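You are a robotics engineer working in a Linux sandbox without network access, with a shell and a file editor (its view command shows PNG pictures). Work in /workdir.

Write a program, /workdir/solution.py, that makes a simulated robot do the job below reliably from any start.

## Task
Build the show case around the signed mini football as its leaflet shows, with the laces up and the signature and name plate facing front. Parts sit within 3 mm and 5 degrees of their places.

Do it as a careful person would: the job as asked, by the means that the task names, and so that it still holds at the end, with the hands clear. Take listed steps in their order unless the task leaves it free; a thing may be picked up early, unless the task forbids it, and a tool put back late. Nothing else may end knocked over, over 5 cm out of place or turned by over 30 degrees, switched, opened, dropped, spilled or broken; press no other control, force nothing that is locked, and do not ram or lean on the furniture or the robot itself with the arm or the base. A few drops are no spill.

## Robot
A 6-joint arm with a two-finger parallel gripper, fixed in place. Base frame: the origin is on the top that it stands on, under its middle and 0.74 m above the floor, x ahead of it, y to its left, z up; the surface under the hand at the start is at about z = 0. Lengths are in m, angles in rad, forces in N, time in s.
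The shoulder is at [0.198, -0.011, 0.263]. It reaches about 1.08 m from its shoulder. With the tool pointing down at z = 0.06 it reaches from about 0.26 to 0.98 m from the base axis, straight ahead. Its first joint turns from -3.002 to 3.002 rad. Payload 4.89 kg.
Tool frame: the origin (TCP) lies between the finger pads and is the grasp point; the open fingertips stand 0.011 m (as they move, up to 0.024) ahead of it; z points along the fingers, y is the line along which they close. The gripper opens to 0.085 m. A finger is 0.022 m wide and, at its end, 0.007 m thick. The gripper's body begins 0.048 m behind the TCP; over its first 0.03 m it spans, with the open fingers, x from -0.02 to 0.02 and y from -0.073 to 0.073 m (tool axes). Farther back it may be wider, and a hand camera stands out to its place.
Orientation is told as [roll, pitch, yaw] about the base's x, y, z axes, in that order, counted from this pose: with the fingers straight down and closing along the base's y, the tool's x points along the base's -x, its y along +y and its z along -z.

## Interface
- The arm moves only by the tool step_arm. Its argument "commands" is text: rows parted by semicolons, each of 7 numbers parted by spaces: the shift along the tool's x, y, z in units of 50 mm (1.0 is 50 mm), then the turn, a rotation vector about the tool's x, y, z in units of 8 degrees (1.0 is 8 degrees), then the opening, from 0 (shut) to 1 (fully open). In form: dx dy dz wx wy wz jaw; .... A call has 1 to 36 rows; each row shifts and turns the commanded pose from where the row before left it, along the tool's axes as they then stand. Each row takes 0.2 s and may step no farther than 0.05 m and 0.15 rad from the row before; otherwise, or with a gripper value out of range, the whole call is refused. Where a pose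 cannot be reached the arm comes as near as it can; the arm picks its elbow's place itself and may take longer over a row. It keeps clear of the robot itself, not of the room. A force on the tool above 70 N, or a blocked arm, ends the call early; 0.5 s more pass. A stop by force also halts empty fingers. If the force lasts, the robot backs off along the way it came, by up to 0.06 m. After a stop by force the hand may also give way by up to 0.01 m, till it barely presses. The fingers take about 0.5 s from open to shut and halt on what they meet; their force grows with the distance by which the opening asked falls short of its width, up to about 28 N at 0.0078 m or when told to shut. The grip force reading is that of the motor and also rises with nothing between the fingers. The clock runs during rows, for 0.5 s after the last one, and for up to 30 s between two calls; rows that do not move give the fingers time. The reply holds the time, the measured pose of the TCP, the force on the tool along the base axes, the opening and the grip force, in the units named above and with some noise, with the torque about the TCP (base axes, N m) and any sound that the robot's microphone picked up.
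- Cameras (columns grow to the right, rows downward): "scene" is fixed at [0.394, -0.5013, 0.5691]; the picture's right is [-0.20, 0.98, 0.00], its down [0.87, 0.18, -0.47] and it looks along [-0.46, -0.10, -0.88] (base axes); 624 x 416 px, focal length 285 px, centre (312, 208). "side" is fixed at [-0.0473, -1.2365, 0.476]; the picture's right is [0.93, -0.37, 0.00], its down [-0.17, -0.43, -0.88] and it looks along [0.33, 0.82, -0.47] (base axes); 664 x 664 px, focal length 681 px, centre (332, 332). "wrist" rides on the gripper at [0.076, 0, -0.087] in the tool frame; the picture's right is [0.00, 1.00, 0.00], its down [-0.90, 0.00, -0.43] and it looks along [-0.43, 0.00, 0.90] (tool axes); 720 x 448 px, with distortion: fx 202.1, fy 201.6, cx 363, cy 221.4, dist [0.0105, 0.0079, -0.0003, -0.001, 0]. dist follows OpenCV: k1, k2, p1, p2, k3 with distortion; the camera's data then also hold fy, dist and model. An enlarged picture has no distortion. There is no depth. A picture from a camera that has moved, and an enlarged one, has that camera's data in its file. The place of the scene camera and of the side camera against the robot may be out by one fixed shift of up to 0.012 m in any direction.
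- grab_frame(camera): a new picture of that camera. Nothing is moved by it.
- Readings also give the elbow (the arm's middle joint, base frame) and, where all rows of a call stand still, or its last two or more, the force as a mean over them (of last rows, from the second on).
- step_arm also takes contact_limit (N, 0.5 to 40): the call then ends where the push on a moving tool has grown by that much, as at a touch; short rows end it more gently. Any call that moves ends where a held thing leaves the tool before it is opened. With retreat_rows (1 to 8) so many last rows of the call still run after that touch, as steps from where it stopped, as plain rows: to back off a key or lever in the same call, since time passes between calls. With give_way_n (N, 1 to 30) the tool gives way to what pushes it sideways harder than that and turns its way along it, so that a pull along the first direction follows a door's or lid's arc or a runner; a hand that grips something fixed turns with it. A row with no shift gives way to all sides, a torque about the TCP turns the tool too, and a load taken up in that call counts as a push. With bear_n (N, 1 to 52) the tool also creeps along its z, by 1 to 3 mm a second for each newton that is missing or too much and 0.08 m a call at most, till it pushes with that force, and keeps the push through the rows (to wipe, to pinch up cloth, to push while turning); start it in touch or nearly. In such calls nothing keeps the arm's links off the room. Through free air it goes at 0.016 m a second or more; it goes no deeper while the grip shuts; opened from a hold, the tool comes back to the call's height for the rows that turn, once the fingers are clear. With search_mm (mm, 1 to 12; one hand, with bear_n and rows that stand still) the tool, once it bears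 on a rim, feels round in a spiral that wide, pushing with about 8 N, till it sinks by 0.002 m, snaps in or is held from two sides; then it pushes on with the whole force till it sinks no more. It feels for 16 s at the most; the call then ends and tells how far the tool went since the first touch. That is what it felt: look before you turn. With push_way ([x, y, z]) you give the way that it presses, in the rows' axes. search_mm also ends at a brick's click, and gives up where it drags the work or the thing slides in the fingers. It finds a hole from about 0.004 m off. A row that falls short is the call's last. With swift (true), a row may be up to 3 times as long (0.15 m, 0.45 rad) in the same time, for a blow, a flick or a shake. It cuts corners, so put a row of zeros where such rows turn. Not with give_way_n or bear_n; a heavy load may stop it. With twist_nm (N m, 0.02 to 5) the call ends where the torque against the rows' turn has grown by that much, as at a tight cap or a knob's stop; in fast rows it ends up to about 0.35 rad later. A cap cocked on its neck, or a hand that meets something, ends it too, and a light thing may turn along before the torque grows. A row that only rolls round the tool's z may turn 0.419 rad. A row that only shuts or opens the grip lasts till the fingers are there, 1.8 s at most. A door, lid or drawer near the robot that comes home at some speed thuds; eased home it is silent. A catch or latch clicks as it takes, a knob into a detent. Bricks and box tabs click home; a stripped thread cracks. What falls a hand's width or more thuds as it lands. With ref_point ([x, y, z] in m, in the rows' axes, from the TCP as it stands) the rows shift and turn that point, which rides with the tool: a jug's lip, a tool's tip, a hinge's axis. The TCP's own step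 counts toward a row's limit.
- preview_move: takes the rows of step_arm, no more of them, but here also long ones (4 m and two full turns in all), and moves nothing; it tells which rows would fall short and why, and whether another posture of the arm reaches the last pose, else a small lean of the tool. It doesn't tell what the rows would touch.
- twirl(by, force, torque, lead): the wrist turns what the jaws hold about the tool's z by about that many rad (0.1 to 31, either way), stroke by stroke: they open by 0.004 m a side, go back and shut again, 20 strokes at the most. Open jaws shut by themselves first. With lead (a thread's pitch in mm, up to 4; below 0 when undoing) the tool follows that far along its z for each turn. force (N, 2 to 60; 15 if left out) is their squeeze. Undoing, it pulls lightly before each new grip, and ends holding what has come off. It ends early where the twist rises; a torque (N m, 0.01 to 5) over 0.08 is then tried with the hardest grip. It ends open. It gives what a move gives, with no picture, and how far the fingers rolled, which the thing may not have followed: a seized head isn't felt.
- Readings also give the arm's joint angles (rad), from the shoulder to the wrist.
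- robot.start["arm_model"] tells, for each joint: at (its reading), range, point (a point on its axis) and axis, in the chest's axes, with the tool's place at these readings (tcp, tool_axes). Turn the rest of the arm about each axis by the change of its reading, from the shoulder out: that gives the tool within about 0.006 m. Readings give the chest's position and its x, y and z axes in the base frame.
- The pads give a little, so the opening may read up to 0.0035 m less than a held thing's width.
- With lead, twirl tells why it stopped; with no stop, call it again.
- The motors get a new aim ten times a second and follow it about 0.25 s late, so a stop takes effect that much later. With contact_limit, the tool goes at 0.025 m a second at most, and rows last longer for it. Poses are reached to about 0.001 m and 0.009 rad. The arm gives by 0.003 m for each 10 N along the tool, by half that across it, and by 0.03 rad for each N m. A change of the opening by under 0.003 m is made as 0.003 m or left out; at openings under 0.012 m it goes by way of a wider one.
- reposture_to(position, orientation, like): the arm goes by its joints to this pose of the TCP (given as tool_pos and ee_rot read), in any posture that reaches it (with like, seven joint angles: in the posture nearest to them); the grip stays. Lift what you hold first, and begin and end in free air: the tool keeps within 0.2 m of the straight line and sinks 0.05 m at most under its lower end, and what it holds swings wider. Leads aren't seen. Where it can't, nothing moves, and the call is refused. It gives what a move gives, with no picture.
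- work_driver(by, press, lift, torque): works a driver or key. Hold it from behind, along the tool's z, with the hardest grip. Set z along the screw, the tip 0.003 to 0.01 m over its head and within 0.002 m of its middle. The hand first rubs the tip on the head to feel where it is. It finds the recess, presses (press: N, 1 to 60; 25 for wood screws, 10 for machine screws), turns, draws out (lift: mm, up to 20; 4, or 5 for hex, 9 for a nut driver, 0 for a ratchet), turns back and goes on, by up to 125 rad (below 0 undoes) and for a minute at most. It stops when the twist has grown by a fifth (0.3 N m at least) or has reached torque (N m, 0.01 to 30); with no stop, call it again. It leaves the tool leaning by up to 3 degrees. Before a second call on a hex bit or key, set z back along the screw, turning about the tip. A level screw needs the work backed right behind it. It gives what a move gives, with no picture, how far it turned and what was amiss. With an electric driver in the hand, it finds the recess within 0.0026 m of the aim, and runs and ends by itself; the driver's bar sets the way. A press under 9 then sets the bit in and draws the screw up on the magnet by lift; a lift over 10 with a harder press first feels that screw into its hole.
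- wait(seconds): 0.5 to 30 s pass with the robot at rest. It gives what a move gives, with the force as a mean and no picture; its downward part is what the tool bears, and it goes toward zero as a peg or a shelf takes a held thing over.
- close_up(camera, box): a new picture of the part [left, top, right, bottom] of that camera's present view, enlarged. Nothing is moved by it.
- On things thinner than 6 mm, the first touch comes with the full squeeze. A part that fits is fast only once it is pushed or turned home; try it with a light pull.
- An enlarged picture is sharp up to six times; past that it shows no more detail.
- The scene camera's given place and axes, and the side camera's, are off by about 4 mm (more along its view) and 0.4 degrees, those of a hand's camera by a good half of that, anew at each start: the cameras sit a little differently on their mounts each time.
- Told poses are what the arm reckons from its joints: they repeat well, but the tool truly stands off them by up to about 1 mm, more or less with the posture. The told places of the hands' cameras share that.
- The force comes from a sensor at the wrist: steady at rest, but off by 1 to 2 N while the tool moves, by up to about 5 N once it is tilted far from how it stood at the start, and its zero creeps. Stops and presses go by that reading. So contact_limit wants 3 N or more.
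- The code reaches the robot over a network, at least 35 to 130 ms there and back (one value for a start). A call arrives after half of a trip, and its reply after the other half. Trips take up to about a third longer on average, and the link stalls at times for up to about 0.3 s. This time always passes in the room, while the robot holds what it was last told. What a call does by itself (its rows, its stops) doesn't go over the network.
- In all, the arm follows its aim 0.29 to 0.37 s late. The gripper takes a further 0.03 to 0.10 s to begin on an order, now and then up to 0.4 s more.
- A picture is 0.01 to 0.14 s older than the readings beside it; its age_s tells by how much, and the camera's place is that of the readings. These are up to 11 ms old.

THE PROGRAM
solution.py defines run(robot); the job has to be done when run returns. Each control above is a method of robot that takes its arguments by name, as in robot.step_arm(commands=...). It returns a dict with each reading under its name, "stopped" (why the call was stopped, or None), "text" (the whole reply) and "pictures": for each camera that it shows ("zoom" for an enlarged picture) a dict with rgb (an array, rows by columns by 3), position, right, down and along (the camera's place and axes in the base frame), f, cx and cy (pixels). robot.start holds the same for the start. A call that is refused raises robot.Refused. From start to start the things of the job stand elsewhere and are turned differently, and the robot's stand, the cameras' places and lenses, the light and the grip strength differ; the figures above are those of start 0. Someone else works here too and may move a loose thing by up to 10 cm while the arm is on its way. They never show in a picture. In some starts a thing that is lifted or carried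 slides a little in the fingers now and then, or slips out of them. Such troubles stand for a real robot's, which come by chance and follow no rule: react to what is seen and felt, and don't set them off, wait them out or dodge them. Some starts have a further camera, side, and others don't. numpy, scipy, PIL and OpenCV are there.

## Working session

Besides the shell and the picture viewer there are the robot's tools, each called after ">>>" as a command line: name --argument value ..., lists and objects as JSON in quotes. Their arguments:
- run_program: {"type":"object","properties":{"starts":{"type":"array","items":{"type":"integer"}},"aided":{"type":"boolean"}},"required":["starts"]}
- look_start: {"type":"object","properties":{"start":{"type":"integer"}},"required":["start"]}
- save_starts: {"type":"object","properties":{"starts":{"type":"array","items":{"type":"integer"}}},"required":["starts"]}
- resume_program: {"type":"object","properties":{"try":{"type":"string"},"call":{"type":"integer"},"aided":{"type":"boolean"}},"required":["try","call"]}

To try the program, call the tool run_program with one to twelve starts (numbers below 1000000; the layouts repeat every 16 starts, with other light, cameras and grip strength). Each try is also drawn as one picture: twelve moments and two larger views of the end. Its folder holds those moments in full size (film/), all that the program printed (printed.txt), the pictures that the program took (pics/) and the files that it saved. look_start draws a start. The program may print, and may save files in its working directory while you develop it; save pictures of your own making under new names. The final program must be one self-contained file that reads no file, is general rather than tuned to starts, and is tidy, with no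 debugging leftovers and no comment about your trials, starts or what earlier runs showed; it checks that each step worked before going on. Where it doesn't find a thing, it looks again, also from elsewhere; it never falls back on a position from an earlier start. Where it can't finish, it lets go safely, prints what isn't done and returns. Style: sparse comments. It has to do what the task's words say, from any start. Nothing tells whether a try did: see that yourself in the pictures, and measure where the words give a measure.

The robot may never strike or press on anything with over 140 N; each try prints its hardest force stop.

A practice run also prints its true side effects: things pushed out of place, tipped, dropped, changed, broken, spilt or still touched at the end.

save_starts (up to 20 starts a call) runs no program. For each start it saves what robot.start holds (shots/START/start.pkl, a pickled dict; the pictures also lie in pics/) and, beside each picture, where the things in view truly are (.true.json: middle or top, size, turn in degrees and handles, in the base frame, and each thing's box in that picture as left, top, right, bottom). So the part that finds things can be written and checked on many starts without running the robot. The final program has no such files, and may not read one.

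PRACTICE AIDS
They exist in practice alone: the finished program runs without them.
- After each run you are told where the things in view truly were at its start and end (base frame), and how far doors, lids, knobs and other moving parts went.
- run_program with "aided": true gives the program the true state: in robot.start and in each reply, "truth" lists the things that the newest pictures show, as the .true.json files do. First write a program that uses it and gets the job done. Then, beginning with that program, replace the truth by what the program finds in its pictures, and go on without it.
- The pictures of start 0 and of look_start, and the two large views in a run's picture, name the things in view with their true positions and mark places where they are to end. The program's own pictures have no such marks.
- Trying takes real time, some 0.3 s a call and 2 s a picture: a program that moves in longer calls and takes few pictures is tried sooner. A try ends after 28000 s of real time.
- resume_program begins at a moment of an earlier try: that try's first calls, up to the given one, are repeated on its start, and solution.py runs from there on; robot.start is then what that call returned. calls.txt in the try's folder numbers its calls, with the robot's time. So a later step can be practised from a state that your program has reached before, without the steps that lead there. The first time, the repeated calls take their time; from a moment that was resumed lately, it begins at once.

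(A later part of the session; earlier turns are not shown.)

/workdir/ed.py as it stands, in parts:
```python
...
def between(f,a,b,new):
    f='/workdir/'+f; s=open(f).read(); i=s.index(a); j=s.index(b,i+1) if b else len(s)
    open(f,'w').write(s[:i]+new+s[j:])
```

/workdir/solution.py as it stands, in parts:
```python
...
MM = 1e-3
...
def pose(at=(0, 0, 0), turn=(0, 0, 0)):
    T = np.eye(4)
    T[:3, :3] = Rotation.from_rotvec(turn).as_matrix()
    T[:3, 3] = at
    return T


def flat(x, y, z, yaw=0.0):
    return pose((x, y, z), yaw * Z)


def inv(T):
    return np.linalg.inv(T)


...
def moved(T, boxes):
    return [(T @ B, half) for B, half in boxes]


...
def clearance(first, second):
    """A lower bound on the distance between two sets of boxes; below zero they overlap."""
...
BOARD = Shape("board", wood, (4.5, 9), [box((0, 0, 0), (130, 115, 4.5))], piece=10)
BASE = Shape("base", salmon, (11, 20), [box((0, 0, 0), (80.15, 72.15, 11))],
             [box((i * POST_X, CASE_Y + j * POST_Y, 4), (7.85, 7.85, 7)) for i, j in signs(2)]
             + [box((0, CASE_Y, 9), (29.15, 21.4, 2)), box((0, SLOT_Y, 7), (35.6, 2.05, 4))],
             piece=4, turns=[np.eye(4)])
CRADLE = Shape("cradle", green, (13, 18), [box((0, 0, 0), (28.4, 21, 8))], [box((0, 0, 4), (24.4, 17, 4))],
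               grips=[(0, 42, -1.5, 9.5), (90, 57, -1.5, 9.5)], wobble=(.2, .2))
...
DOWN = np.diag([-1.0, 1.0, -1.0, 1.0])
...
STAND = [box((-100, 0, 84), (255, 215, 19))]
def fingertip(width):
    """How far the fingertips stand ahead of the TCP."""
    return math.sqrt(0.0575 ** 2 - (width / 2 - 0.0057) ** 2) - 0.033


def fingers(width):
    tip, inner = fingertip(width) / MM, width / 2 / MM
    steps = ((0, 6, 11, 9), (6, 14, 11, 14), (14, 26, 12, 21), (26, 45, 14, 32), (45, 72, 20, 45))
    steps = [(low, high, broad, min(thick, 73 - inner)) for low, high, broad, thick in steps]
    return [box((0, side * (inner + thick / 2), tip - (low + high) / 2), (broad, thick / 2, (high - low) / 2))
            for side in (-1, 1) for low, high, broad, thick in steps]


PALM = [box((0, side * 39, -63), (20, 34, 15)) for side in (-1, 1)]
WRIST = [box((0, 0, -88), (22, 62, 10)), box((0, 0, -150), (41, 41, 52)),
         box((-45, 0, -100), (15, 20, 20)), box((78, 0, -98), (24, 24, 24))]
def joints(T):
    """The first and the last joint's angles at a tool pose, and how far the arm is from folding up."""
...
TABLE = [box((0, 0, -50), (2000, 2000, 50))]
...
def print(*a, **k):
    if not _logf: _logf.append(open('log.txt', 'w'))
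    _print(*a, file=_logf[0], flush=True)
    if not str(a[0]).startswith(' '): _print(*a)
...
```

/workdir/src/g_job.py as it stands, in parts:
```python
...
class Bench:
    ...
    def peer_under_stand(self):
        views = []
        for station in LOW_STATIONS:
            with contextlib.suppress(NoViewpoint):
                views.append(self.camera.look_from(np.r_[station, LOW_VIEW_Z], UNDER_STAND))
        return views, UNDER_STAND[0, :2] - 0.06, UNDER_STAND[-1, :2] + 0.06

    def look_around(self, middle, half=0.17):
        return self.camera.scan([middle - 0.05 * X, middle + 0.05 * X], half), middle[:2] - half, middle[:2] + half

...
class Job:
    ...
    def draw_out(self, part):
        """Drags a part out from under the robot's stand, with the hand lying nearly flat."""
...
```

```bash
cd /workdir && head -c 29000 src/g_job.py
```

```text
# ---------------------------------------------------------------- what stands where

STATIONS = [(0.22, -0.75), (0.22, -0.45), (0.22, -0.15)]
OUTER_STATIONS = [(0.42, 0.0), (0.42, -0.35), (0.42, -0.7), (0.25, -0.9), (0.0, -0.7), (0.02, -0.4)]
LOW_STATIONS = [(0.03, -0.52), (0.15, -0.52), (0.42, -0.25)]
UNDER_STAND = np.array(list(itertools.product(np.linspace(-0.02, 0.16, 10), np.linspace(-0.22, -0.12, 6), [0.0])))
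STOCK = {CRADLE: 1, BALL: 1, LID: 1, LONG_PANE: 2, SHORT_PANE: 2, POST: 4, PLATE: 1}
TABLE = [box((0, 0, -50), (2000, 2000, 50))]


class Part:
    def __init__(self, shape, T):
        self.shape, self.pose, self.built_in = shape, T, False
        self.holder = moved(flat(*T[:3, 3], yaw_of(T)), shape.holder)

    def boxes(self):
        return moved(self.pose, self.shape.bulk)

    def outer(self, margin):
        return apply(self.pose, signs(3) * (self.shape.half + margin))


class Bench:
    def __init__(self, camera):
        self.camera, self.arm = camera, camera.arm
        self.parts, self.base, self.boards, self.fixtures, self.mistaken = [], None, [], [], []

    def loose(self, shape):
        return [p for p in self.parts if p.shape.kind is shape and not p.built_in]

    def obstacles(self, part):
        return self.boards + self.fixtures + [b for p in self.parts for b in p.holder + (p.boxes() if p is not part else [])]

    def looks_at(self, part, views, offset=np.eye(4)):
        cover = [b for p in self.parts for b in p.holder + (moved(p.pose, p.shape.opaque) if p is not part else [])]
        return looks_at(part.shape, [view.behind(cover) for view in views], offset)

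    def measure(self, part, views, *args, **options):
        return fit(self.looks_at(part, views), part.pose, *args, **options)

    def sweep_table(self, stations):
        """Views from the stations, beginning at the nearer end, and the area that they show."""
        ends = [np.linalg.norm(self.arm.pose[:2, 3] - stations[k]) for k in (0, -1)]
        views = self.camera.scan(stations if ends[0] < ends[1] else stations[::-1], 0.25)
        return views, np.min(stations, axis=0) - 0.3, np.minimum(np.max(stations, axis=0) + 0.3, (0.55, 0.3))

    def peer_under_stand(self):
        views = []
        for station in LOW_STATIONS:
            with contextlib.suppress(NoViewpoint):
                views.append(self.camera.look_from(np.r_[station, LOW_VIEW_Z], UNDER_STAND))
        return views, UNDER_STAND[0, :2] - 0.06, UNDER_STAND[-1, :2] + 0.06

    def look_around(self, middle, half=0.17):
        return self.camera.scan([middle - 0.05 * X, middle + 0.05 * X], half), middle[:2] - half, middle[:2] + half

    def survey(self):
        views, low, high = self.sweep_table(STATIONS)
        self.camera.balance(views)
        self.find_base(views, low, high)
        for attempt in range(3):
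            if self.calibrate():
                break
            self.find_base(*self.look_around(self.base.pose[:3, 3], 0.22))
        else:
            raise Trouble("the base cannot be measured")
        for view in views:
            view.frame = view.told @ self.camera.mount
        for quality, T in search(BOARD, views, low, high, 4):
            if quality > 0.2 and clearance(moved(T, BOARD.bulk), self.boards) > -10 * MM:
                self.boards += moved(T, BOARD.bulk)
                views += self.camera.scan([T[:3, 3]], 0.13)
        self.take_stock(views, low, high, strays=())

    def find_base(self, *sight):
        for stations in (STATIONS, OUTER_STATIONS, None):
            found = search(BASE, *sight, 2, best=1)
            if found and found[0][0] > 0.2:
                if self.base is None:
                    self.base = Part(BASE, found[0][1])
                    self.base.built_in = True
                    self.parts.append(self.base)
                return self.move_base(found[0][1])
            if stations:
                sight = self.sweep_table(stations)
        raise Trouble("the base is nowhere to be seen")

    def move_base(self, T):
        change = T @ inv(self.base.pose)
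        for part in self.parts:
            if part.built_in:
                part.pose = change @ part.pose

    def calibrate(self):
        base, views, poses = self.base, [], []
        first = yaw_of(self.arm.pose @ DOWN)
        for k, height in enumerate((0.3, 0.3, 0.22, 0.3, 0.22, 0.22)):
            yaw = first + k * math.tau / 6
            eye = apply(flat(*base.pose[:2, 3], 0, yaw), (-0.05, 0.075 * (-1) ** k, height))
            view = self.camera.look_from(eye, base.outer(12 * MM), yaw)
            T, share = self.measure(base, [view], [.01, .01, .004, .01, .01, .1], [.006, .006, .004, 0, 0, .04])
            if share < 0.6:
                return False
            views.append(view)
            poses.append(T)
            self.move_base(flat(*T[:2, 3], BASE.rest, yaw_of(T)))
        self.move_base(self.camera.calibrate(base.pose, poses, views))
        return True

    def take_stock(self, views, low, high, strays=STRAYS):
        """Finds the loose parts within an area anew."""
        self.parts = [p for p in self.parts if p.built_in or (p.pose[:2, 3] < low).any() or (p.pose[:2, 3] > high).any()]
        for kind, count in STOCK.items():
            missing = count - sum(p.shape.kind is kind for p in self.parts)
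            found = [(quality * 0.7 ** sum(p.shape is shape and gap(p.pose, T)[0] < 0.01 for p in self.mistaken), Part(shape, T))
                     for shape in (kind, *strays) if missing and shape.kind is kind
                     for quality, T in search(shape, views, low, high, 3 * missing + 4)]
            for quality, part in sorted(found, key=lambda item: -item[0]):
                others = [b for p in self.parts for b in p.holder + p.boxes()]
                if missing and quality > self.doubt(part) and clearance(part.boxes(), others) > -1.5 * MM:
                    self.parts.append(part)
                    missing -= 1

    def doubt(self, part):
        """How clearly a part must be seen; more so where it was not to be expected."""
        if part.holder and clearance(part.holder, self.boards) > 2 * MM:
            return 0.4
        return 0.5 if part.shape.kind is POST and not part.holder else 0.24

    def fetch(self, shape):
        """The loose part of this shape that is nearest to the base."""
        for look in (lambda: self.sweep_table(STATIONS), self.peer_under_stand, lambda: self.sweep_table(OUTER_STATIONS)):
            if not self.loose(shape):
                self.mistaken = []
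                self.take_stock(*look())
        if not self.loose(shape):
            raise Trouble(f"no {shape.name} is to be seen")
        return min(self.loose(shape), key=lambda p: gap(p.pose, self.base.pose)[0])

    def side_views(self, part):
        """Views of a part from two sides, its front and back where they can be had."""
        x, y = unit(part.pose[:3, :2].T * (1, 1, 0))
        y = y * np.sign(y @ (self.arm.pose[:3, 3] - part.pose[:3, 3]) + 1e-9)
        views = []
        tiers = (0.16, VIEW_Z, 0.2), (0.3, LOW_VIEW_Z, 0.6)
        for (distance, height, unseen), side in itertools.product(tiers, (y, -y, x, -x)):
            eye = np.r_[(part.pose[:3, 3] + distance * side)[:2], height]
            if len(views) < 2 and hidden(part.outer(0), eye, STAND).mean() < unseen:
                with contextlib.suppress(NoViewpoint):
                    views.append(self.camera.look_from(eye, part.outer(12 * MM)))
        return views

    def inspect(self, part):
        """Measures a part from its sides, and tells its front by the writing."""
        shape, views = part.shape, self.side_views(part)
        spans = [.006, .006, .009, 0, .2 if shape in STRAYS else 0, .06]
        T, share = self.measure(part, views, [.01, .01, .004, *shape.wobble, .1], spans, reaches=ROUGH)
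        if share < shape.proof:
            self.mistaken.append(part)
            raise Trouble(f"the {shape.name} is not where it was")
        if part.holder and abs(T[2, 3] - shape.rest) < 2.5 * MM:
            T[2, 3] = shape.rest
        if shape in (BALL, PLATE):
            marks = [writing(shape, T @ S, views) for S in HALF_TURN]
            marks = [0.055 if mark is None else mark for mark in marks]
            if max(marks) < 1.6 * min(marks):
                raise Trouble(f"the {shape.name} shows no writing")
            T = T @ HALF_TURN[int(np.argmax(marks))]
        part.pose = T

    def lean(self, part, place):
        """How far a part leans in its slot, seen from the end that is farther from the robot."""
        along = part.pose[:3, 0] * np.sign(part.pose[:3, 0] @ (part.pose[:3, 3] - SHOULDER))
        view = self.camera.look_from(np.r_[(part.pose[:3, 3] + 0.17 * along)[:2], 0.3], part.outer(8 * MM))
        self.measure_base()
        part.pose = self.base.pose @ place
        T, share = self.measure(part, [view], [.001, .001, .0005, .2, .003, .01], [0, .0015, 0, .18, 0, 0])
        return gap(T, part.pose)[1] if share > 0.45 else math.inf

    def measure_base(self):
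        """Measures the base and the posts in it from where the hand is; tells whether they are still there."""
        members = [p for p in self.parts if p.built_in and p.shape in (BASE, POST)]
        view = self.camera.shoot(np.vstack([p.outer(3 * MM) for p in members]))
        looks = [look for p in members for look in self.looks_at(p, [view], inv(self.base.pose) @ p.pose)]
        T, share = fit(looks, self.base.pose, [.003, .003, .0002, 1e-4, 1e-4, .02], [.003, .003, 0, 0, 0, .02])
        if share > 0.35:
            self.move_base(T)
        return share > 0.35


# ---------------------------------------------------------------- the job

class Step:
    """A part's place on the base, how far it goes in after passing the rim, and its play (millimetres)."""

    def __init__(self, shape, at, entry, play, yaw=0):
        self.shape, self.entry, self.play = shape, entry * MM, play * MM
        self.place = flat(*np.array(at) * MM, math.radians(yaw))


PLATE_STEP = Step(PLATE, (0, SLOT_Y, 16), 8, 0.6)
STEPS = [Step(CRADLE, (0, CASE_Y, 14), 5, 0.6),
         Step(BALL, (0, CASE_Y, 43.4), 4, 1.0),
         PLATE_STEP,
         *(Step(POST, (i * POST_X, CASE_Y + j * POST_Y, 41.5), 14, 0.45) for i, j in signs(2)),
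         *(Step(SHORT_PANE, (i * POST_X, CASE_Y, 48), 75, 0.6, yaw=90) for i in (-1, 1)),
         *(Step(LONG_PANE, (0, CASE_Y + j * POST_Y, 48), 75, 0.6) for j in (1, -1)),
         Step(LID, (0, CASE_Y, 94), 8.5, 1.2)]
STEEP_LEANS = np.radians([44, 50, 56, 61])
PROBES = np.array([(0, 0), (0, 0), (1, 0), (-1, 0), (0, 1), (0, -1), (2, 0), (-2, 0), (3, 0), (-3, 0)]) * 0.8 * MM
HOVER, MEASURING_HEIGHT = 7 * MM, 40 * MM


class Hold:
    """How a part is gripped: the tool's pose on it, and where it then is in the hand."""

    def __init__(self, part, grasp, width, bite, place):
        self.part, self.grasp, self.width, self.bite, self.place = part, grasp, width, bite, place
        self.in_hand, self.origin, self.opening = inv(grasp), part.pose, width + 12 * MM
        upright = (part.pose @ grasp)[2, 2] < -0.99
        self.backoff = pose(-(bite + 0.02 if upright else 0.07) * Z)

    def note(self, tool, keep=(1, 1, 1)):
        """Takes the part's measured pose, as far as flat pads let it lie so."""
        slip = inv(tool) @ self.part.pose @ self.grasp
        turns = (1, 1, 1) if self.part.shape in (BALL, LID) else Y
        self.in_hand = pose(slip[:3, 3] * keep, turn_of(slip) * turns) @ inv(self.grasp)


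class Job:
    def __init__(self, robot):
        self.arm = Arm(robot)
        self.camera = Camera(robot, self.arm)
        self.bench = Bench(self.camera)
        self.hold, self.done = None, 0

    def holds(self, part, step):
        """Ways to take a part and put it in, the best first."""
        shape, others, options = part.shape, self.bench.obstacles(part) + TABLE + STAND, []
        for (turn, width, tip, bite), flip, lean in itertools.product(shape.grips, (0, 180), shape.leans):
            depth = (bite / 2 - 11 * abs(math.sin(lean))) / math.cos(lean) * MM - fingertip(width * MM)
            grasp = pose(turn=math.radians(turn + flip) * Z) @ flat(shape.off_middle, 0, (tip + bite / 2) * MM)
            grasp = grasp @ DOWN @ pose(turn=lean * Y) @ pose(depth * Z)
            hand, take = fingers(width * MM + 12 * MM) + PALM + WRIST, part.pose @ grasp
            if not within_limits(take):
                continue
            room = clearance(moved(take, hand), others)
            for S in shape.turns:
                hold = Hold(part, grasp, width * MM, bite * MM, step.place @ S)
                put = self.bench.base.pose @ hold.place @ grasp
                if room > 0 and put[2, 2] < 0 and within_limits(put):
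                    rising = [shifted(take @ hold.backoff, z * Z) for z in (0, 0.03, 0.06)]
                    load = hand + moved(hold.in_hand, shape.bulk)
                    least = min(room, clearance(moved(put, hand), others), 4 * MM,
                                *(clearance(moved(T, load), STAND) for T in rising))
                    turning = abs(swing(self.arm.pose, take)) + abs(swing(take, put))
                    if least > 0:
                        options.append((4 * abs(lean) + 0.1 * turning - least / MM, hold))
        return [hold for _, hold in sorted(options, key=lambda option: option[0])]

    def choose_hold(self, part, step):
        for hold in self.holds(part, step)[:30]:
            take, put = part.pose @ hold.grasp, self.bench.base.pose @ hold.place @ hold.grasp
            above = take @ hold.backoff
            if self.arm.can_follow(route(self.arm.pose, above) + [take, above] + route(above, put)):
                return hold
        raise NoGrip(f"no way to grip the {part.shape.name}")

    def approach(self, hold):
        self.arm.jaw = hold.opening / FULL_OPENING
        self.arm.travel(hold.part.pose @ hold.grasp @ hold.backoff)

    def close_on(self, hold):
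        arm, name = self.arm, hold.part.shape.name
        if arm.follow([hold.part.pose @ hold.grasp], step=5 * MM, rest=2, contact_limit=6):
            arm.go(arm.pose @ hold.backoff, step=10 * MM)
            raise Trouble(f"the fingers met something at the {name}")
        arm.grip(0)
        if abs(arm.width - hold.width + 0.5 * MM) > 2 * MM:
            self.let_go()
            raise Trouble(f"the fingers missed the {name}")

    def draw_out(self, part):
        """Drags a part out from under the robot's stand, with the hand lying nearly flat."""
        shape, others, options = part.shape, self.bench.obstacles(part) + TABLE + STAND, []
        part.pose = flat(*part.pose[:3, 3], yaw_of(part.pose))
        for (turn, width, _, bite), skew, lean, pull in itertools.product(
                shape.grips, (0, 12, -12, 180, 192, 168), STEEP_LEANS, (0.13, 0.1, 0.07)):
            tip = flat(0, 0, (3 + 11 * math.sin(lean)) * MM - shape.half[2], math.radians(turn + skew))
            grasp = tip @ pose(8 * MM * X) @ DOWN @ pose(turn=lean * Y) @ pose(-fingertip(width * MM) * Z)
            hold = Hold(part, grasp, width * MM, bite * MM, None)
            hold.opening, hold.backoff = (width + 22) * MM, pose(grasp[:3, :3].T @ (pull * tip[:3, 0] + 3 * MM * Z))
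            take, hand = part.pose @ grasp, fingers(hold.opening) + PALM + WRIST
            load, out = hand + moved(hold.in_hand, shape.bulk), take @ hold.backoff
            room = min(clearance(moved(take, hand), others), clearance(moved(out, load), others),
                       clearance(moved(shifted(out, 0.06 * Z), load), STAND))
            if room > 0 and within_limits(take) and within_limits(out):
                options.append((min(clearance(moved(take, hand), STAND), 10 * MM) / MM + 50 * pull - 8 * lean, hold))
        for _, hold in sorted(options, key=lambda option: -option[0])[:20]:
            take = part.pose @ hold.grasp
            if self.arm.can_follow(route(self.arm.pose, take @ hold.backoff) + [take]):
                self.approach(hold)
                self.close_on(hold)
                self.arm.go(self.arm.pose @ hold.backoff, step=8 * MM)
                part.pose = self.arm.pose @ hold.in_hand
                return self.let_go()

    def take(self, part, step):
        arm = self.arm
        self.bench.inspect(part)
        hold = self.choose_hold(part, step)
        self.approach(hold)
        view = self.camera.shoot(part.outer(5 * MM))
        part.pose, share = self.bench.measure(part, [view], [.002, .002, .001, .01, .005, .02], [.002, .002, .002, 0, 0, 0])
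        if share < part.shape.proof - 0.1:
            raise Trouble(f"the {part.shape.name} is not where it was")
        self.close_on(hold)
        self.hold = hold
        hold.note(arm.pose, keep=(1, 0, 1))
        hold.origin = arm.pose @ hold.in_hand
        arm.go(shifted(arm.pose, 22 * MM * Z), shifted(arm.pose @ hold.backoff, 22 * MM * Z), step=8 * MM)

    def still_held(self):
        return self.hold is not None and self.arm.width > 0.5 * self.hold.width

    def measure_held(self, turn=0.06):
        """Measures the part in the hand, where it may have slid down and turned between the pads."""
        arm, hold, part = self.arm, self.hold, self.hold.part
        last = arm.pose @ hold.in_hand
        top = shifted(last, ((arm.pose @ inv(hold.grasp)) - last)[2, 3] * Z)
        starts = [shifted(top, -slide * Z) for slide in np.arange(0, hold.bite, 6 * MM)]
        view = self.camera.shoot(np.vstack([apply(T, signs(3) * (part.shape.half + 6 * MM)) for T in starts]))
        looks = self.bench.looks_at(part, [view])
        pads = flat(*apply(arm.pose, (fingertip(arm.width) - hold.bite / 2) * Z), yaw_of(arm.pose @ DOWN))
        loose = 0.02 if part.shape in (BALL, LID) else 0.001
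        prior = [.0004, .001, .004, loose, .001 + turn / 3, loose]
        fits = [fit(looks, last, prior, [0, .001, 0, 0, 0, 0], pads, FINE[1:])]
        fits += [fit(looks, T, prior, [0, .001, .0035, 0, turn, 0], pads) for T in starts]
        scores = [share + level_share(looks, T) + 0.12 * (k == 0) for k, (T, share) in enumerate(fits)]
        part.pose, share = fits[np.argmax(scores)]
        if share < 0.15 or not self.still_held():
            raise Trouble(f"the {part.shape.name} does not sit in the hand")
        hold.note(arm.pose)

    def let_go(self):
        self.hold = None
        self.arm.grip(self.arm.width + 10 * MM)
        self.arm.go(shifted(self.arm.pose, 35 * MM * Z), step=10 * MM)

    def seat(self, goal, entry, play, aside):
        """One attempt at lowering the held part to the goal; tells whether it got there, else lifts it clear."""
        arm, hold = self.arm, self.hold

        def short():
            return (arm.pose @ hold.in_hand)[2, 3] - goal[2, 3]

        across = unit(arm.pose[:3, 1] * (1, 1, 0))
        over = shifted(goal @ inv(hold.in_hand), aside[0] * np.cross(across, Z) + aside[1] * across + (entry + HOVER) * Z)
        ends = signs(3) * hold.part.shape.half
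        feet = apply(hold.in_hand, ends[ends @ goal[2, :3] < 0])
        free = not arm.follow([over], step=5 * MM, contact_limit=4)
        free = free and arm.settle(over, feet, 0.45 * play) and not arm.feel_down(over[2, 3] - HOVER - 2 * MM, 2.5)
        if free and entry > 20 * MM:
            free = not arm.follow([shifted(arm.pose, (12 * MM - short()) * Z)], step=2.5 * MM, contact_limit=4)
        if free:
            arm.feel_down((goal @ hold.grasp)[2, 3] - 0.6 * MM, 3)
        near = min(entry / 2, 3 * MM)
        if short() > near or not self.still_held():
            self.measure_held(turn=0)
        if short() < near:
            hold.part.pose = arm.pose @ hold.in_hand
            return True
        arm.go(shifted(arm.pose, max(entry + MEASURING_HEIGHT - short(), 0) * Z), step=8 * MM)
        return False

    def put(self, step):
        bench, hold, part = self.bench, self.hold, self.hold.part
        self.arm.travel(shifted(bench.base.pose @ hold.place, (step.entry + MEASURING_HEIGHT) * Z) @ inv(hold.in_hand))
        for aside in PROBES:
            self.measure_held()
            if not bench.measure_base():
                raise BaseMoved("the base is not where it was")
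            if self.seat(bench.base.pose @ hold.place, step.entry, step.play, aside):
                break
        else:
            raise Trouble(f"the {part.shape.name} does not go in")
        self.let_go()
        if not self.check(part, step):
            raise Trouble(f"the {part.shape.name} is not in its place")

    def check(self, part, step):
        """Counts a part as built in if it is seen at its place; the name plate may still be tipped."""
        bench, slack = self.bench, (5 if step is PLATE_STEP else 2.5) * MM
        bench.measure_base()
        part.shape, part.pose = step.shape, bench.base.pose @ step.place
        for look in (lambda: [self.camera.shoot(part.outer(5 * MM))], lambda: bench.side_views(part)):
            T, share = bench.measure(part, look(), [.002, .002, .003, .02, .02, .03], [.002, .002, .006, 0, 0, 0])
            distance, angle = gap(T, part.pose)
            if share > 0.45 and distance < slack and angle < math.radians(4):
                part.pose, part.built_in = shifted(part.pose, (T - part.pose)[:3, 3] * (.5, .5, 0)), True
                part.holder, bench.fixtures = [], bench.fixtures + part.holder
                return True
        return False

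    def straighten_plate(self):
        """The name plate has play in its slot and may tip; a pinch sets it upright again."""
        part = next(p for p in self.bench.parts if p.shape is PLATE)
        for attempt in range(5):
            with contextlib.suppress(Trouble):
                if self.bench.lean(part, PLATE_STEP.place) < math.radians(2.8):
                    return
                hold = self.choose_hold(part, PLATE_STEP)
                self.approach(hold)
                self.bench.measure_base()
                part.pose = self.bench.base.pose @ PLATE_STEP.place
                self.close_on(hold)
                self.let_go()
        print("the name plate may not stand upright")

    def put_back(self):
        """Sets a held part down where it was taken."""
        hold = self.hold
        self.arm.travel(shifted(hold.origin, (14 * MM + MEASURING_HEIGHT) * Z) @ inv(hold.in_hand))
        for aside in PROBES:
            with contextlib.suppress(Trouble):
                self.measure_held()
                if self.seat(hold.origin, 14 * MM, 0.6 * MM, aside):
                    break
        else:
            self.arm.feel_down((hold.origin @ hold.grasp)[2, 3], 3)
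        self.let_go()

    def recover(self, part, step):
        """Empties the hand and looks again where a part was last; it may have dropped into its place."""
        hold, last = self.hold, part.pose
        if self.still_held():
            self.put_back()
            last = part.pose
        elif hold:
            last = self.arm.pose @ hold.in_hand
            self.let_go()
            if np.linalg.norm((self.bench.base.pose @ hold.place - last)[:2, 3]) < 0.03 and self.check(part, step):
                return
        part.pose = last
        self.bench.take_stock(*self.bench.look_around(last[:3, 3]))

    def build(self):
        self.arm.come_forward()
        self.bench.survey()
        for step in STEPS:
            for attempt in range(5):
                part = self.bench.fetch(step.shape)
                try:
                    self.take(part, step)
                    self.put(step)
                    break
                except Trouble as trouble:
                    print(f"trying again: {trouble}")
                    if isinstance(trouble, NoGrip) and clearance([(part.pose, part.shape.half + 0.06)], STAND) < 0:
                        with contextlib.suppress(Trouble):
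                            self.draw_out(part)
                    self.recover(part, step)
                    if part.built_in:
                        break
                    if isinstance(trouble, BaseMoved):
                        self.bench.find_base(*self.bench.look_around(self.bench.base.pose[:3, 3], 0.22))
            else:
                raise Trouble(f"the {step.shape.name} failed too often")
            self.done += 1
            if step in STEPS[3:-2]:
                self.straighten_plate()

    def withdraw(self):
        with contextlib.suppress(Trouble):
            if self.still_held():
                self.put_back()
        with contextlib.suppress(Trouble):
            self.arm.go(shifted(self.arm.pose, max(0.0, TRAVEL_Z + 0.04 - self.arm.pose[2, 3]) * Z))


def run(robot):
    job = Job(robot)
    try:
        job.build()
        print("the show case is built")
    except (Trouble, robot.Refused) as trouble:
        print(f"stopped: {trouble}; not built in: {', '.join(step.shape.name for step in STEPS[job.done:])}")
    job.withdraw()
```

```bash
cd /workdir && cat dev_hook.py dev_one.py dev_drop.py; ls; cat lg; ls -d tries/* runs/* 2>/dev/null | tail -20
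```

```text
# ---- practice only
import pickle, traceback, os, inspect as _i, time as _time
np.set_printoptions(precision=2, suppress=True, linewidth=200)
def show(T): return f"{np.round(T[:3,3]*1e3,1)} {np.round(np.degrees(Rotation.from_matrix(T[:3,:3]).as_euler('xyz')),1)}"
_print = print
_logf = []
def print(*a, **k):
    if not _logf: _logf.append(open('log.txt', 'w'))
    _print(*a, file=_logf[0], flush=True)
    if not str(a[0]).startswith(' '): _print(*a)
DEV = dict(truth={}, fits=[], calls=0, job=None, searches=[], log=[], held=[], lines=[])
def _v(v): return dict(id=v.id, frame=v.frame, cover=v.cover, gains=DEV['job'].camera.gains)
_fit = fit
def fit(looks, T, prior, spans=None, frame=None, reaches=FINE):
    k = dict(reaches=reaches)
    R, share = _fit(looks, T, prior, spans, frame, **k)
    if not looks: return R, share
    shape = looks[0][0]; views = [l[2] for l in looks if l[0] is shape]
    who = [f.function for f in _i.stack(0)[1:7] if f.function not in ('measure', '<lambda>', '<genexpr>', 'best_of', '<listcomp>')][0]
    if who != 'search':
        F = T if frame is None else frame
        tr = [t for t in DEV['truth'].get(DEV['calls'], []) if 'centre' in t and np.linalg.norm(np.array(t['centre']) - R[:3, 3]) < .02 and shape.name.split()[-1] in t['name'] and 'board' not in t['name']]
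        if who == 'measure_held': DEV['held'].append(share)
        (DEV['lines'].append if who == 'measure_held' else print)(f"  fit{len(DEV['fits'])} c{DEV['calls']} {who} {shape.name} {share:.2f} by {show(inv(F) @ R @ inv(T) @ F)} -> {show(R)}" + (
              f" ERR {np.round((R[:3,3]-tr[0]['centre']) * 1e3,1)} yaw {tr[0]['yaw']} tilt {tr[0].get('tilt')}" if tr else ''))
        DEV['fits'].append(dict(shape=shape.name, T0=T, T=R, share=share, prior=prior, spans=spans, frame=frame, who=who, k=k, views=[_v(v) for v in views]))
    return R, share
_search = search
def search(shape, views, low, high, count, *a, **k):
    r = _search(shape, views, low, high, count, *a, **k)
    print(f"  search{len(DEV['searches'])} c{DEV['calls']} {shape.name}", [(round(float(q), 2), *[round(float(x) * 1e3) for x in T[:2, 3]]) for q, T in r[:7]])
    DEV['searches'].append(dict(shape=shape.name, views=[_v(v) for v in views], low=low, high=high, count=count, found=r))
    return r
_vinit = View.__init__
def _init(self, picture, *a, **k):
    _vinit(self, picture, *a, **k); self.id = DEV['calls']
View.__init__ = _init
class Spy:
    def __init__(s, robot): s.r = robot; s.start = robot.start if 'wrist' in robot.start.get('pictures', {}) else {**robot.start, **robot.wait(seconds=0.5), **robot.grab_frame(camera='wrist')}; s.Refused = robot.Refused
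    def __getattr__(s, name):
        def call(**k):
            DEV['calls'] += 1
            try: r = getattr(s.r, name)(**k)
            except s.Refused as e: print('  REFUSED', DEV['calls'], name, str(e)[:200]); raise
            if r.get('stopped'): print('  STOP', DEV['calls'], r['stopped'], r.get('ft_force'), r.get('tool_pos'))
            if name == 'preview_move' and 'every row is in reach' not in r['text']: print('  PREVIEW', DEV['calls'], r['text'][:300].replace('\n', ' | '))
            if r.get('truth'): DEV['truth'][DEV['calls']] = r['truth']
            if name == 'step_arm':
                DEV['log'].append((DEV['calls'], k, {a: r.get(a) for a in ('clock','tool_pos','ee_rot','ft_force','torque','grip_width','gripper_force','stopped','joint angles')}))
                for line in r['text'].splitlines():
                    if line.split(':')[0] not in ('clock','tool_pos','ee_rot','ft_force','torque','grip_width','gripper_force','joint angles','elbow','chest position','chest axes','joints allow a turn about the tool\'s z of') and 'mean' not in line: print('  TEXT', DEV['calls'], line[:200])
            return r
        return call
_settle = Arm.settle
def settle(self, goal, points, tolerance):
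    n = DEV['calls']; r = _settle(self, goal, points, tolerance)
    off = (apply(self.pose, points) - apply(goal, points))
    print(f"  settle {r} {DEV['calls']-n} calls, off {np.round(off.mean(0)*1e3,2)} max {np.linalg.norm(off[:,:2],axis=1).max()*1e3:.2f} tilt {np.round(turn_of(goal@inv(self.pose))*1e3,1)}")
    return r
Arm.settle = settle
_feel = Arm.feel_down
def feel(self, distance, limit):
    z = self.pose[2, 3]; n = len(DEV['log']); r = _feel(self, distance, limit); h = DEV['job'].hold
    print(f"  feel c{DEV['calls']} to {distance*1e3:.1f} -> {r} went {(z-self.pose[2,3])*1e3:.1f}", [tuple(l[2]['ft_force']) for l in DEV['log'][n-1:]][-3:],
          'rel', show(inv(DEV['job'].bench.base.pose @ h.place) @ self.pose @ h.in_hand) if h else '')
    return r
Arm.feel_down = feel
_grip = Arm.grip
def grip(self, width):
    _grip(self, width); print(f"  grip c{DEV['calls']} {width*1e3:.1f} -> {self.width*1e3:.1f}", DEV['log'][-1][2]['gripper_force'], self.force, 'tool', show(self.pose @ DOWN), 't', DEV['log'][-1][2]['clock'])
Arm.grip = grip
_mh = Job.measure_held
def measure_held(self, *a, **k):
    DEV['held'], DEV['lines'] = [], []; before = self.arm.pose @ self.hold.in_hand; part = self.hold.part
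    try: _mh(self, *a, **k)
    finally:
        n = len(DEV['held']); k = [i for i in range(n) if DEV['fits'][i - n]['T'] is part.pose]
        if k: print(DEV['lines'][k[0]], 'slid %.1f' % ((before - part.pose)[2, 3] * 1e3), k[0], np.round(DEV['held'], 2))
Job.measure_held = measure_held
_jinit = Job.__init__
def jinit(self, robot): DEV['job'] = self; _jinit(self, robot)
Job.__init__ = jinit
_run = run
def run(robot):
    try: _run(Spy(robot))
    except Exception: print(traceback.format_exc())
    finally:
        try: DEV['end'] = [t for c in ('wrist', 'scene') for t in robot.grab_frame(camera=c).get('truth', [])]
        except Exception: pass
        DEV['mount'] = DEV['job'].camera.mount
        pickle.dump({k: v for k, v in DEV.items() if k != 'job'}, open('dev.pkl', 'wb'))
        print(' mount', show(DEV['job'].camera.mount), 'gains', DEV['job'].camera.gains, 'calls', DEV['calls'])
del STEPS[1:]

def build(self):
    self.arm.come_forward(); self.bench.survey(); rng = np.random.default_rng(int(abs(self.bench.base.pose[1, 3]) * 1e4)); DEV['drops'] = []
    for step in STEPS[:3]:
        part = self.bench.fetch(step.shape); self.take(part, step); self.put(step)
    for step in STEPS[3:11]:
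        try:
            part = self.bench.fetch(step.shape); self.take(part, step); hold = self.hold
            goal = shifted(self.bench.base.pose @ hold.place, (step.entry + MEASURING_HEIGHT) * Z) @ inv(hold.in_hand)
            up = shifted(self.arm.pose, (TRAVEL_Z - self.arm.pose[2, 3]) * Z); s = rng.uniform(.15, 1)
            self.arm.go(up); mid = shifted(up, s * (goal - up)[:3, 3] * (1, 1, 0))
            rows = self.arm.rows([mid], .04, .14)
            for r in rows[-2:]: r[6] = .4
            self.arm.jaw = .4; self.arm.read(self.arm.robot.step_arm(commands=self.arm.text(rows))); self.hold = None
            self.bench.parts.remove(part); self.bench.fixtures += part.holder
            views, low, high = self.bench.look_around(mid[:3, 3])
            DEV['drops'].append(dict(shape=step.shape.name, views=[_v(v) for v in views], low=low, high=high, at=mid, truth=DEV['truth'].get(DEV['calls'])))
            print('dropped', step.shape.name, np.round(mid[:2, 3], 3), round(s, 2))
        except Trouble as t:
            print('trouble', t); self.arm.jaw = .6; self.hold = None; self.arm.grip(.05); self.bench.parts.remove(part)
Job.build = build
data.py
dev_collect.py
dev_drop.py
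dev_hook.py
dev_one.py
dev_tilt.py
dev_truth.py
dev_try.py
dv.py
ed.py
lg
lib0.py
log.txt
meas.py
meas_base.py
mk.sh
mo.py
mont.py
ov.py
pics
reach_an.py
refit.py
runs
sf.py
shots
slides.py
sm.py
solution.py
src
start0
t1.py
t2.py
t3.py
t4.py
t5.py
t_a.py
t_chk.py
t_draw.py
t_face.py
t_feel.py
t_find.py
t_find2.py
t_hand.py
t_held.py
t_held2.py
t_lying.py
t_post.py
t_s.py
t_under.py
tl.py
tools_list.py
v4
v5_dev.py
v6_dev.py
#!/bin/bash
grep -v "PREVIEW\|<genexpr>" /workdir/runs/$1/log.txt | sed 's/  */ /g; s/\[ /[/g' | cut -c1-${2:-200}
runs/024_start12
runs/025_start14
runs/025_start15
runs/025_start33
runs/025_start34
runs/025_start35
runs/025_start36
runs/025_start38
runs/025_start39
runs/025_start41
runs/025_start42
runs/025_start43
runs/025_start44
runs/026_start38
runs/027_start38
runs/028_start14
runs/028_start39
runs/028_start41
runs/029_start38
runs/030_start38
```

```bash
cd /workdir && ./lg 030_start38 220 | tail -50; ls runs/030_start38 runs/030_start38/pics | head -60; cat t_draw.py
```

```text
 search0 c9 base [(0.82, 233, -403), (0.08, 242, -320)]
 fit0 c12 calibrate base 0.99 by [0.5 0.1 2.1] [0. -0. 0.] -> [232.6 -403.9 13.1] [0. -0. -97.2] ERR [-0.4 -0.9 2.1] yaw -97.0 tilt 0
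 fit1 c15 calibrate base 0.83 by [-0.7 -0.2 2.2] [-0.2 0.1 0. ] -> [232.5 -403.1 13.2] [-0.2 0.1 -97.2] ERR [-0.5 -0.1 2.2] yaw -97.0 tilt 0
 fit2 c19 calibrate base 0.97 by [0.2 0.7 1.8] [-0.1 0. -0. ] -> [233.2 -403.4 12.8] [-0.1 0. -97.2] ERR [0.2 -0.4 1.8] yaw -97.0 tilt 0
 fit3 c22 calibrate base 0.98 by [0.3 -0.6 1.8] [-0.1 -0.4 0. ] -> [232.6 -403.5 12.8] [-0.1 -0.4 -97.2] ERR [-0.4 -0.5 1.8] yaw -97.0 tilt 0
 fit4 c25 calibrate base 0.88 by [-0.8 0.3 2.2] [0. 0. -0.1] -> [233. -402.7 13.2] [0. 0. -97.3] ERR [0. 0.3 2.2] yaw -97.0 tilt 0
 fit5 c28 calibrate base 0.96 by [0.5 0.3 2. ] [-0.1 -0.1 0. ] -> [233.2 -403.3 13. ] [-0.1 -0.1 -97.2] ERR [0.2 -0.3 2. ] yaw -97.0 tilt 0
 search1 c28 board [(0.6, 275, -646), (0.44, 275, -155), (0.1, 275, -777), (0.08, 404, -156)]
 search2 c34 cradle [(0.01, 189, 52)]
 search3 c34 football [(0.38, 348, -230), (0.09, 458, -989), (0.04, 342, 153), (0.04, 455, -955), (0.03, 308, 128), (0.02, 265, -357), (0.02, 345, 96)]
 search4 c34 lid [(0.3, 223, -103), (0.14, 252, -398), (0.09, 319, -231), (0.07, 463, -221), (0.07, 352, -120), (0.07, 278, -593), (0.04, 386, -413)]
 search5 c34 long pane [(0.39, 365, -581), (0.35, 249, -583), (0.07, 307, -565), (0.05, 192, -573)]
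 search6 c34 short pane [(0.46, 307, -582), (0.3, 191, -583), (0.23, 365, -566), (0.19, 365, -599), (0.18, 249, -577), (0.07, 249, -611)]
 search7 c34 post [(0.47, 326, -747), (0.46, 326, -685), (0.33, 225, -747), (0.27, 225, -685), (0.22, 139, -167), (0.2, 98, -168), (0.2, 134, -149)]
 search8 c34 name plate [(0.61, 346, -95), (0.47, 199, -590), (0.25, 258, -615), (0.23, 258, -569), (0.13, 472, 122), (0.09, 348, 50), (0.07, 340, 106)]
 search9 c43 cradle [(0.02, 186, 54), (0.01, 194, 37)]
 search10 c43 cradle []
 search11 c43 football [(0.38, 346, -230), (0.08, 458, -990), (0.04, 458, -962), (0.04, 341, 153), (0.02, 282, 151), (0.01, 365, 115)]
 search12 c43 lid [(0.31, 222, -103), (0.14, 93, -119), (0.11, 163, 31), (0.07, -51, -175), (0.06, 352, -119), (0.06, 243, -400), (0.05, 381, -450)]
 search13 c43 long pane [(0.59, 251, -583), (0.4, 365, -584), (0.08, 187, -599), (0.06, 306, -569)]
 search14 c43 short pane [(0.42, 189, -583), (0.37, 306, -584), (0.32, 249, -570), (0.26, 365, -567), (0.2, 366, -601)]
 search15 c43 post [(0.42, 225, -747), (0.35, 325, -686), (0.31, 225, -685), (0.29, 326, -744), (0.24, 104, -164), (0.2, 251, -530), (0.19, 305, -608)]
 search16 c43 lying post [(0.36, 311, -582), (0.26, 168, -184), (0.25, 116, -201), (0.22, 308, -446), (0.21, 283, -70), (0.2, 470, -442), (0.19, 519, -488)]
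 search17 c43 lying post [(0.35, 380, -579), (0.31, 310, -584), (0.31, 160, -74), (0.23, 307, -451), (0.23, 116, -222), (0.22, 522, -556), (0.21, 470, -455)]
 search18 c43 lying post [(0.36, 371, -575), (0.33, 161, -81), (0.32, 310, -594), (0.29, 277, -132), (0.23, 307, -446), (0.21, 314, -387), (0.18, 462, -441)]
 search19 c43 name plate [(0.46, 345, -96), (0.31, 199, -574), (0.28, 284, -141), (0.23, 259, -549), (0.22, 411, 67), (0.15, 346, 51), (0.09, 472, 121)]
 search20 c52 cradle [(0.16, 144, -93), (0.14, 132, -171), (0.12, 142, -121), (0.1, 89, -189), (0.07, 70, -186), (0.07, 85, -57), (0.03, 36, -172)]
 search21 c52 cradle [(0.28, 81, -167), (0.11, 130, -165), (0.09, 136, -97), (0.06, 134, -131), (0.05, 96, -202), (0.05, 137, -63)]
 fit6 c55 inspect cradle 0.93 by [0. -2.5 1. ] [-1.6 0.4 0.4] -> [82.5 -169. 9. ] [-1.6 0.4 22.4] ERR [1.5 -3. 1. ] yaw 22.0 tilt 0
trying again: no way to grip the cradle
 grip c59 0.0 -> 0.0 27.9 [-0.7 -0.5 1.4] tool [87.7 -195.3 23.1] [0.4 60.9 -79.3] t 244.1
 grip c60 10.0 -> 10.0 0.0 [-0.9 -0.4 1.4] tool [87.7 -195.3 23.1] [0.4 60.9 -79.3] t 245.5
 TEXT 61 out of reach, approached as far as the arm can: row 2 (row 2: the arm would meet the robot's body; short by 0.004 m and 0.0 rad)
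stopped: no place to look from; not built in: cradle
 TEXT 102 out of reach, approached as far as the arm can: row 1 (row 1: the arm would meet the robot's body; short by 0.036 m and 0.0 rad)
 mount [0.3 -0.7 1.9] [0. -0. -0.1] gains [0.99 1.06 1.21] calls 102
runs/030_start38:
calls.txt
dev.pkl
film
film.png
log.txt
pics
printed.txt
solution.py

runs/030_start38/pics:
093_wrist.json
093_wrist.png
096_zoom.json
096_zoom.png
100_zoom.json
100_zoom.png
103_zoom.json
103_zoom.png
107_zoom.json
107_zoom.png
110_zoom.json
110_zoom.png
115_zoom.json
115_zoom.png
118_zoom.json
118_zoom.png
122_zoom.json
122_zoom.png
125_zoom.json
125_zoom.png
129_zoom.json
129_zoom.png
132_zoom.json
132_zoom.png
136_zoom.json
136_zoom.png
140_zoom.json
140_zoom.png
143_zoom.json
143_zoom.png
147_zoom.json
147_zoom.png
150_zoom.json
150_zoom.png
153_zoom.json
153_zoom.png
157_zoom.json
157_zoom.png
207_wrist.json
207_wrist.png
208_scene.json
208_scene.png
from solution import *
P=flat(.083,-.1688,.0086,math.radians(22.2)); shape=CRADLE
base=moved(flat(.233,-.403,.011,math.radians(-97)),BASE.bulk); board=moved(flat(.275,-.155,.0045,math.pi/2),BOARD.bulk)
for (turn, width, _, bite), skew, lean, pull in itertools.product(shape.grips[1:], (180,168), STEEP_LEANS[1:], (0.1,)):
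    tip = flat(0, 0, (3 + 11 * math.sin(lean)) * MM - shape.half[2], math.radians(turn + skew))
    grasp = tip @ pose(8 * MM * X) @ DOWN @ pose(turn=lean * Y) @ pose(-fingertip(width * MM) * Z)
    back=pose(grasp[:3, :3].T @ (pull * tip[:3, 0] + 3 * MM * Z))
    take, hand = P @ grasp, fingers((width+22)*MM) + PALM + WRIST
    load, out = hand + moved(inv(grasp), shape.bulk), take @ back
    print(skew,round(math.degrees(lean)),np.round(take[:3,2],2),[float(round(clearance(moved(take,hand),o)*1e3,1)) for o in (STAND,TABLE,base,board)],[float(round(clearance(moved(out,load),o)*1e3,1)) for o in (STAND,TABLE,base,board)],round(clearance(moved(shifted(out, 0.06 * Z), load), STAND)*1e3),np.round(joints(take),2),np.round(joints(out),2))
```

```bash
cd /workdir && cat > t_draw.py <<'E'
from solution import *
P=flat(.081,-.166,.008,math.radians(22.)); shape=CRADLE
base=moved(flat(.233,-.403,.011,math.radians(-97)),BASE.bulk); board=moved(flat(.275,-.155,.0045,math.pi/2),BOARD.bulk)
for (turn, width, _, bite), skew, lean, back_ in itertools.product(shape.grips[1:], (180,), np.radians([50,56,61,66,70]), (0,4,8)):
    tip = flat(0, 0, (3 + 11 * math.sin(lean)) * MM - shape.half[2], math.radians(turn + skew))
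    grasp = tip @ pose(back_ * MM * X) @ DOWN @ pose(turn=lean * Y) @ pose(-fingertip(width * MM) * Z)
    back=pose(grasp[:3, :3].T @ (.1 * tip[:3, 0] + 3 * MM * Z))
    take, hand = P @ grasp, fingers((width+16)*MM) + PALM + WRIST
    load, out = hand + moved(inv(grasp), shape.bulk), take @ back
    print(back_,round(math.degrees(lean)),[float(round(clearance(moved(take,[b]),STAND)*1e3,1)) for b in hand[3:5]+hand[8:]],[float(round(clearance(moved(take,hand),o)*1e3,1)) for o in (TABLE,base,board)],[float(round(clearance(moved(out,load),o)*1e3,1)) for o in (STAND,TABLE,base,board)],np.round(joints(take),2))
E
python3 t_draw.py
```

```text
0 50 [11.2, -3.3, 11.2, -10.7, -10.9, -24.6, -12.4, 5.5, 32.3, 10.1] [5.7, 42.2, 11.1] [42.0, 3.0, 10.6, -0.3] [-1.68 -0.33  0.12]
4 50 [11.2, -0.9, 11.2, -10.7, -7.2, -23.4, -8.4, 8.4, 36.0, 10.1] [5.7, 39.6, 11.1] [45.0, 3.0, 10.6, -0.3] [-1.67 -0.33  0.12]
8 50 [11.2, 1.6, 11.2, -10.7, -3.5, -20.8, -4.4, 11.3, 39.7, 10.1] [5.7, 37.1, 11.1] [46.0, 3.0, 10.6, -0.3] [-1.67 -0.32  0.12]
0 56 [13.7, 2.5, 13.7, -6.3, -4.5, -17.1, -4.4, 8.9, 38.8, 6.3] [5.4, 27.8, 8.4] [44.1, 3.0, -0.8, -0.6] [-1.66 -0.28  0.14]
4 56 [13.7, 4.7, 13.7, -6.3, -1.7, -14.8, -0.4, 12.1, 41.0, 6.3] [5.4, 25.5, 8.4] [46.0, 3.0, -0.8, -0.6] [-1.65 -0.27  0.15]
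8 56 [13.7, 6.8, 13.7, -6.3, 2.0, -12.6, 3.6, 15.2, 43.2, 6.3] [5.4, 23.3, 8.4] [46.0, 3.0, -0.8, -0.6] [-1.65 -0.27  0.15]
0 61 [16.3, 7.2, 16.3, -2.1, 1.1, -9.7, 1.7, 12.7, 45.4, 2.3] [5.1, 20.3, 6.0] [44.2, 3.0, -10.5, -0.9] [-1.64 -0.23  0.16]
4 61 [16.3, 9.1, 16.3, -2.1, 3.1, -7.7, 5.7, 16.4, 47.3, 2.3] [5.1, 16.3, 6.0] [46.0, 3.0, -10.5, -0.9] [-1.64 -0.23  0.17]
8 61 [16.9, 11.0, 16.3, -2.1, 6.3, -5.8, 9.7, 20.1, 49.2, 2.3] [5.1, 13.6, 6.0] [46.0, 3.0, -10.5, -0.9] [-1.63 -0.23  0.17]
0 66 [19.1, 11.8, 19.1, 2.7, 6.7, -2.3, 7.2, 19.9, 52.0, 0.1] [-1.2, 19.5, 4.6] [43.6, 1.8, -20.2, -1.3] [-1.63 -0.19  0.19]
4 66 [19.3, 13.4, 19.1, 2.7, 8.3, -0.7, 11.2, 23.7, 53.6, 3.5] [-1.2, 15.5, 3.6] [45.3, 1.8, -20.2, -1.3] [-1.63 -0.19  0.19]
8 66 [20.9, 15.0, 19.1, 2.7, 10.2, 1.0, 15.2, 27.4, 55.2, 6.9] [-1.2, 12.5, 3.6] [46.0, 1.8, -20.2, -1.3] [-1.62 -0.19  0.19]
0 70 [21.7, 15.4, 21.7, 6.8, 11.1, 3.5, 11.2, 25.3, 57.2, 4.1] [-8.9, 9.6, 2.4] [42.9, -5.9, -27.9, -1.6] [-1.62 -0.16  0.2 ]
4 70 [22.7, 16.7, 21.7, 6.8, 12.4, 4.9, 15.2, 29.0, 58.5, 7.6] [-8.9, 8.2, 2.2] [44.3, -5.9, -27.9, -1.6] [-1.62 -0.16  0.21]
8 70 [24.0, 18.1, 21.7, 6.8, 13.8, 6.3, 19.2, 32.7, 59.9, 11.1] [-8.9, 6.8, 1.5] [46.0, -5.9, -27.9, -1.6] [-1.61 -0.15  0.21]
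```

```bash
cd /workdir && cp -r src v7_src && cat ed.py && python3 - <<'E'
from ed import *
g='src/g_job.py'
between(g,'    def draw_out(self, part):','    def take(self, part, step):','')
between(g,'    def peer_under_stand(self):','    def look_around(self','')
E
grep -n "draw_out\|peer_under\|def take(\|def look_around" src/*.py
```

```text
def sub(f,*pairs):
    f='/workdir/'+f; s=open(f).read()
    for a,b in pairs:
        assert s.count(a)==1,(f,a,s.count(a)); s=s.replace(a,b)
    open(f,'w').write(s)
def between(f,a,b,new):
    f='/workdir/'+f; s=open(f).read(); i=s.index(a); j=s.index(b,i+1) if b else len(s)
    open(f,'w').write(s[:i]+new+s[j:])
src/g_job.py:49:    def look_around(self, middle, half=0.17):
src/g_job.py:127:        for look in (lambda: self.sweep_table(STATIONS), self.peer_under_stand, lambda: self.sweep_table(OUTER_STATIONS)):
src/g_job.py:278:    def take(self, part, step):
src/g_job.py:431:                            self.draw_out(part)
```

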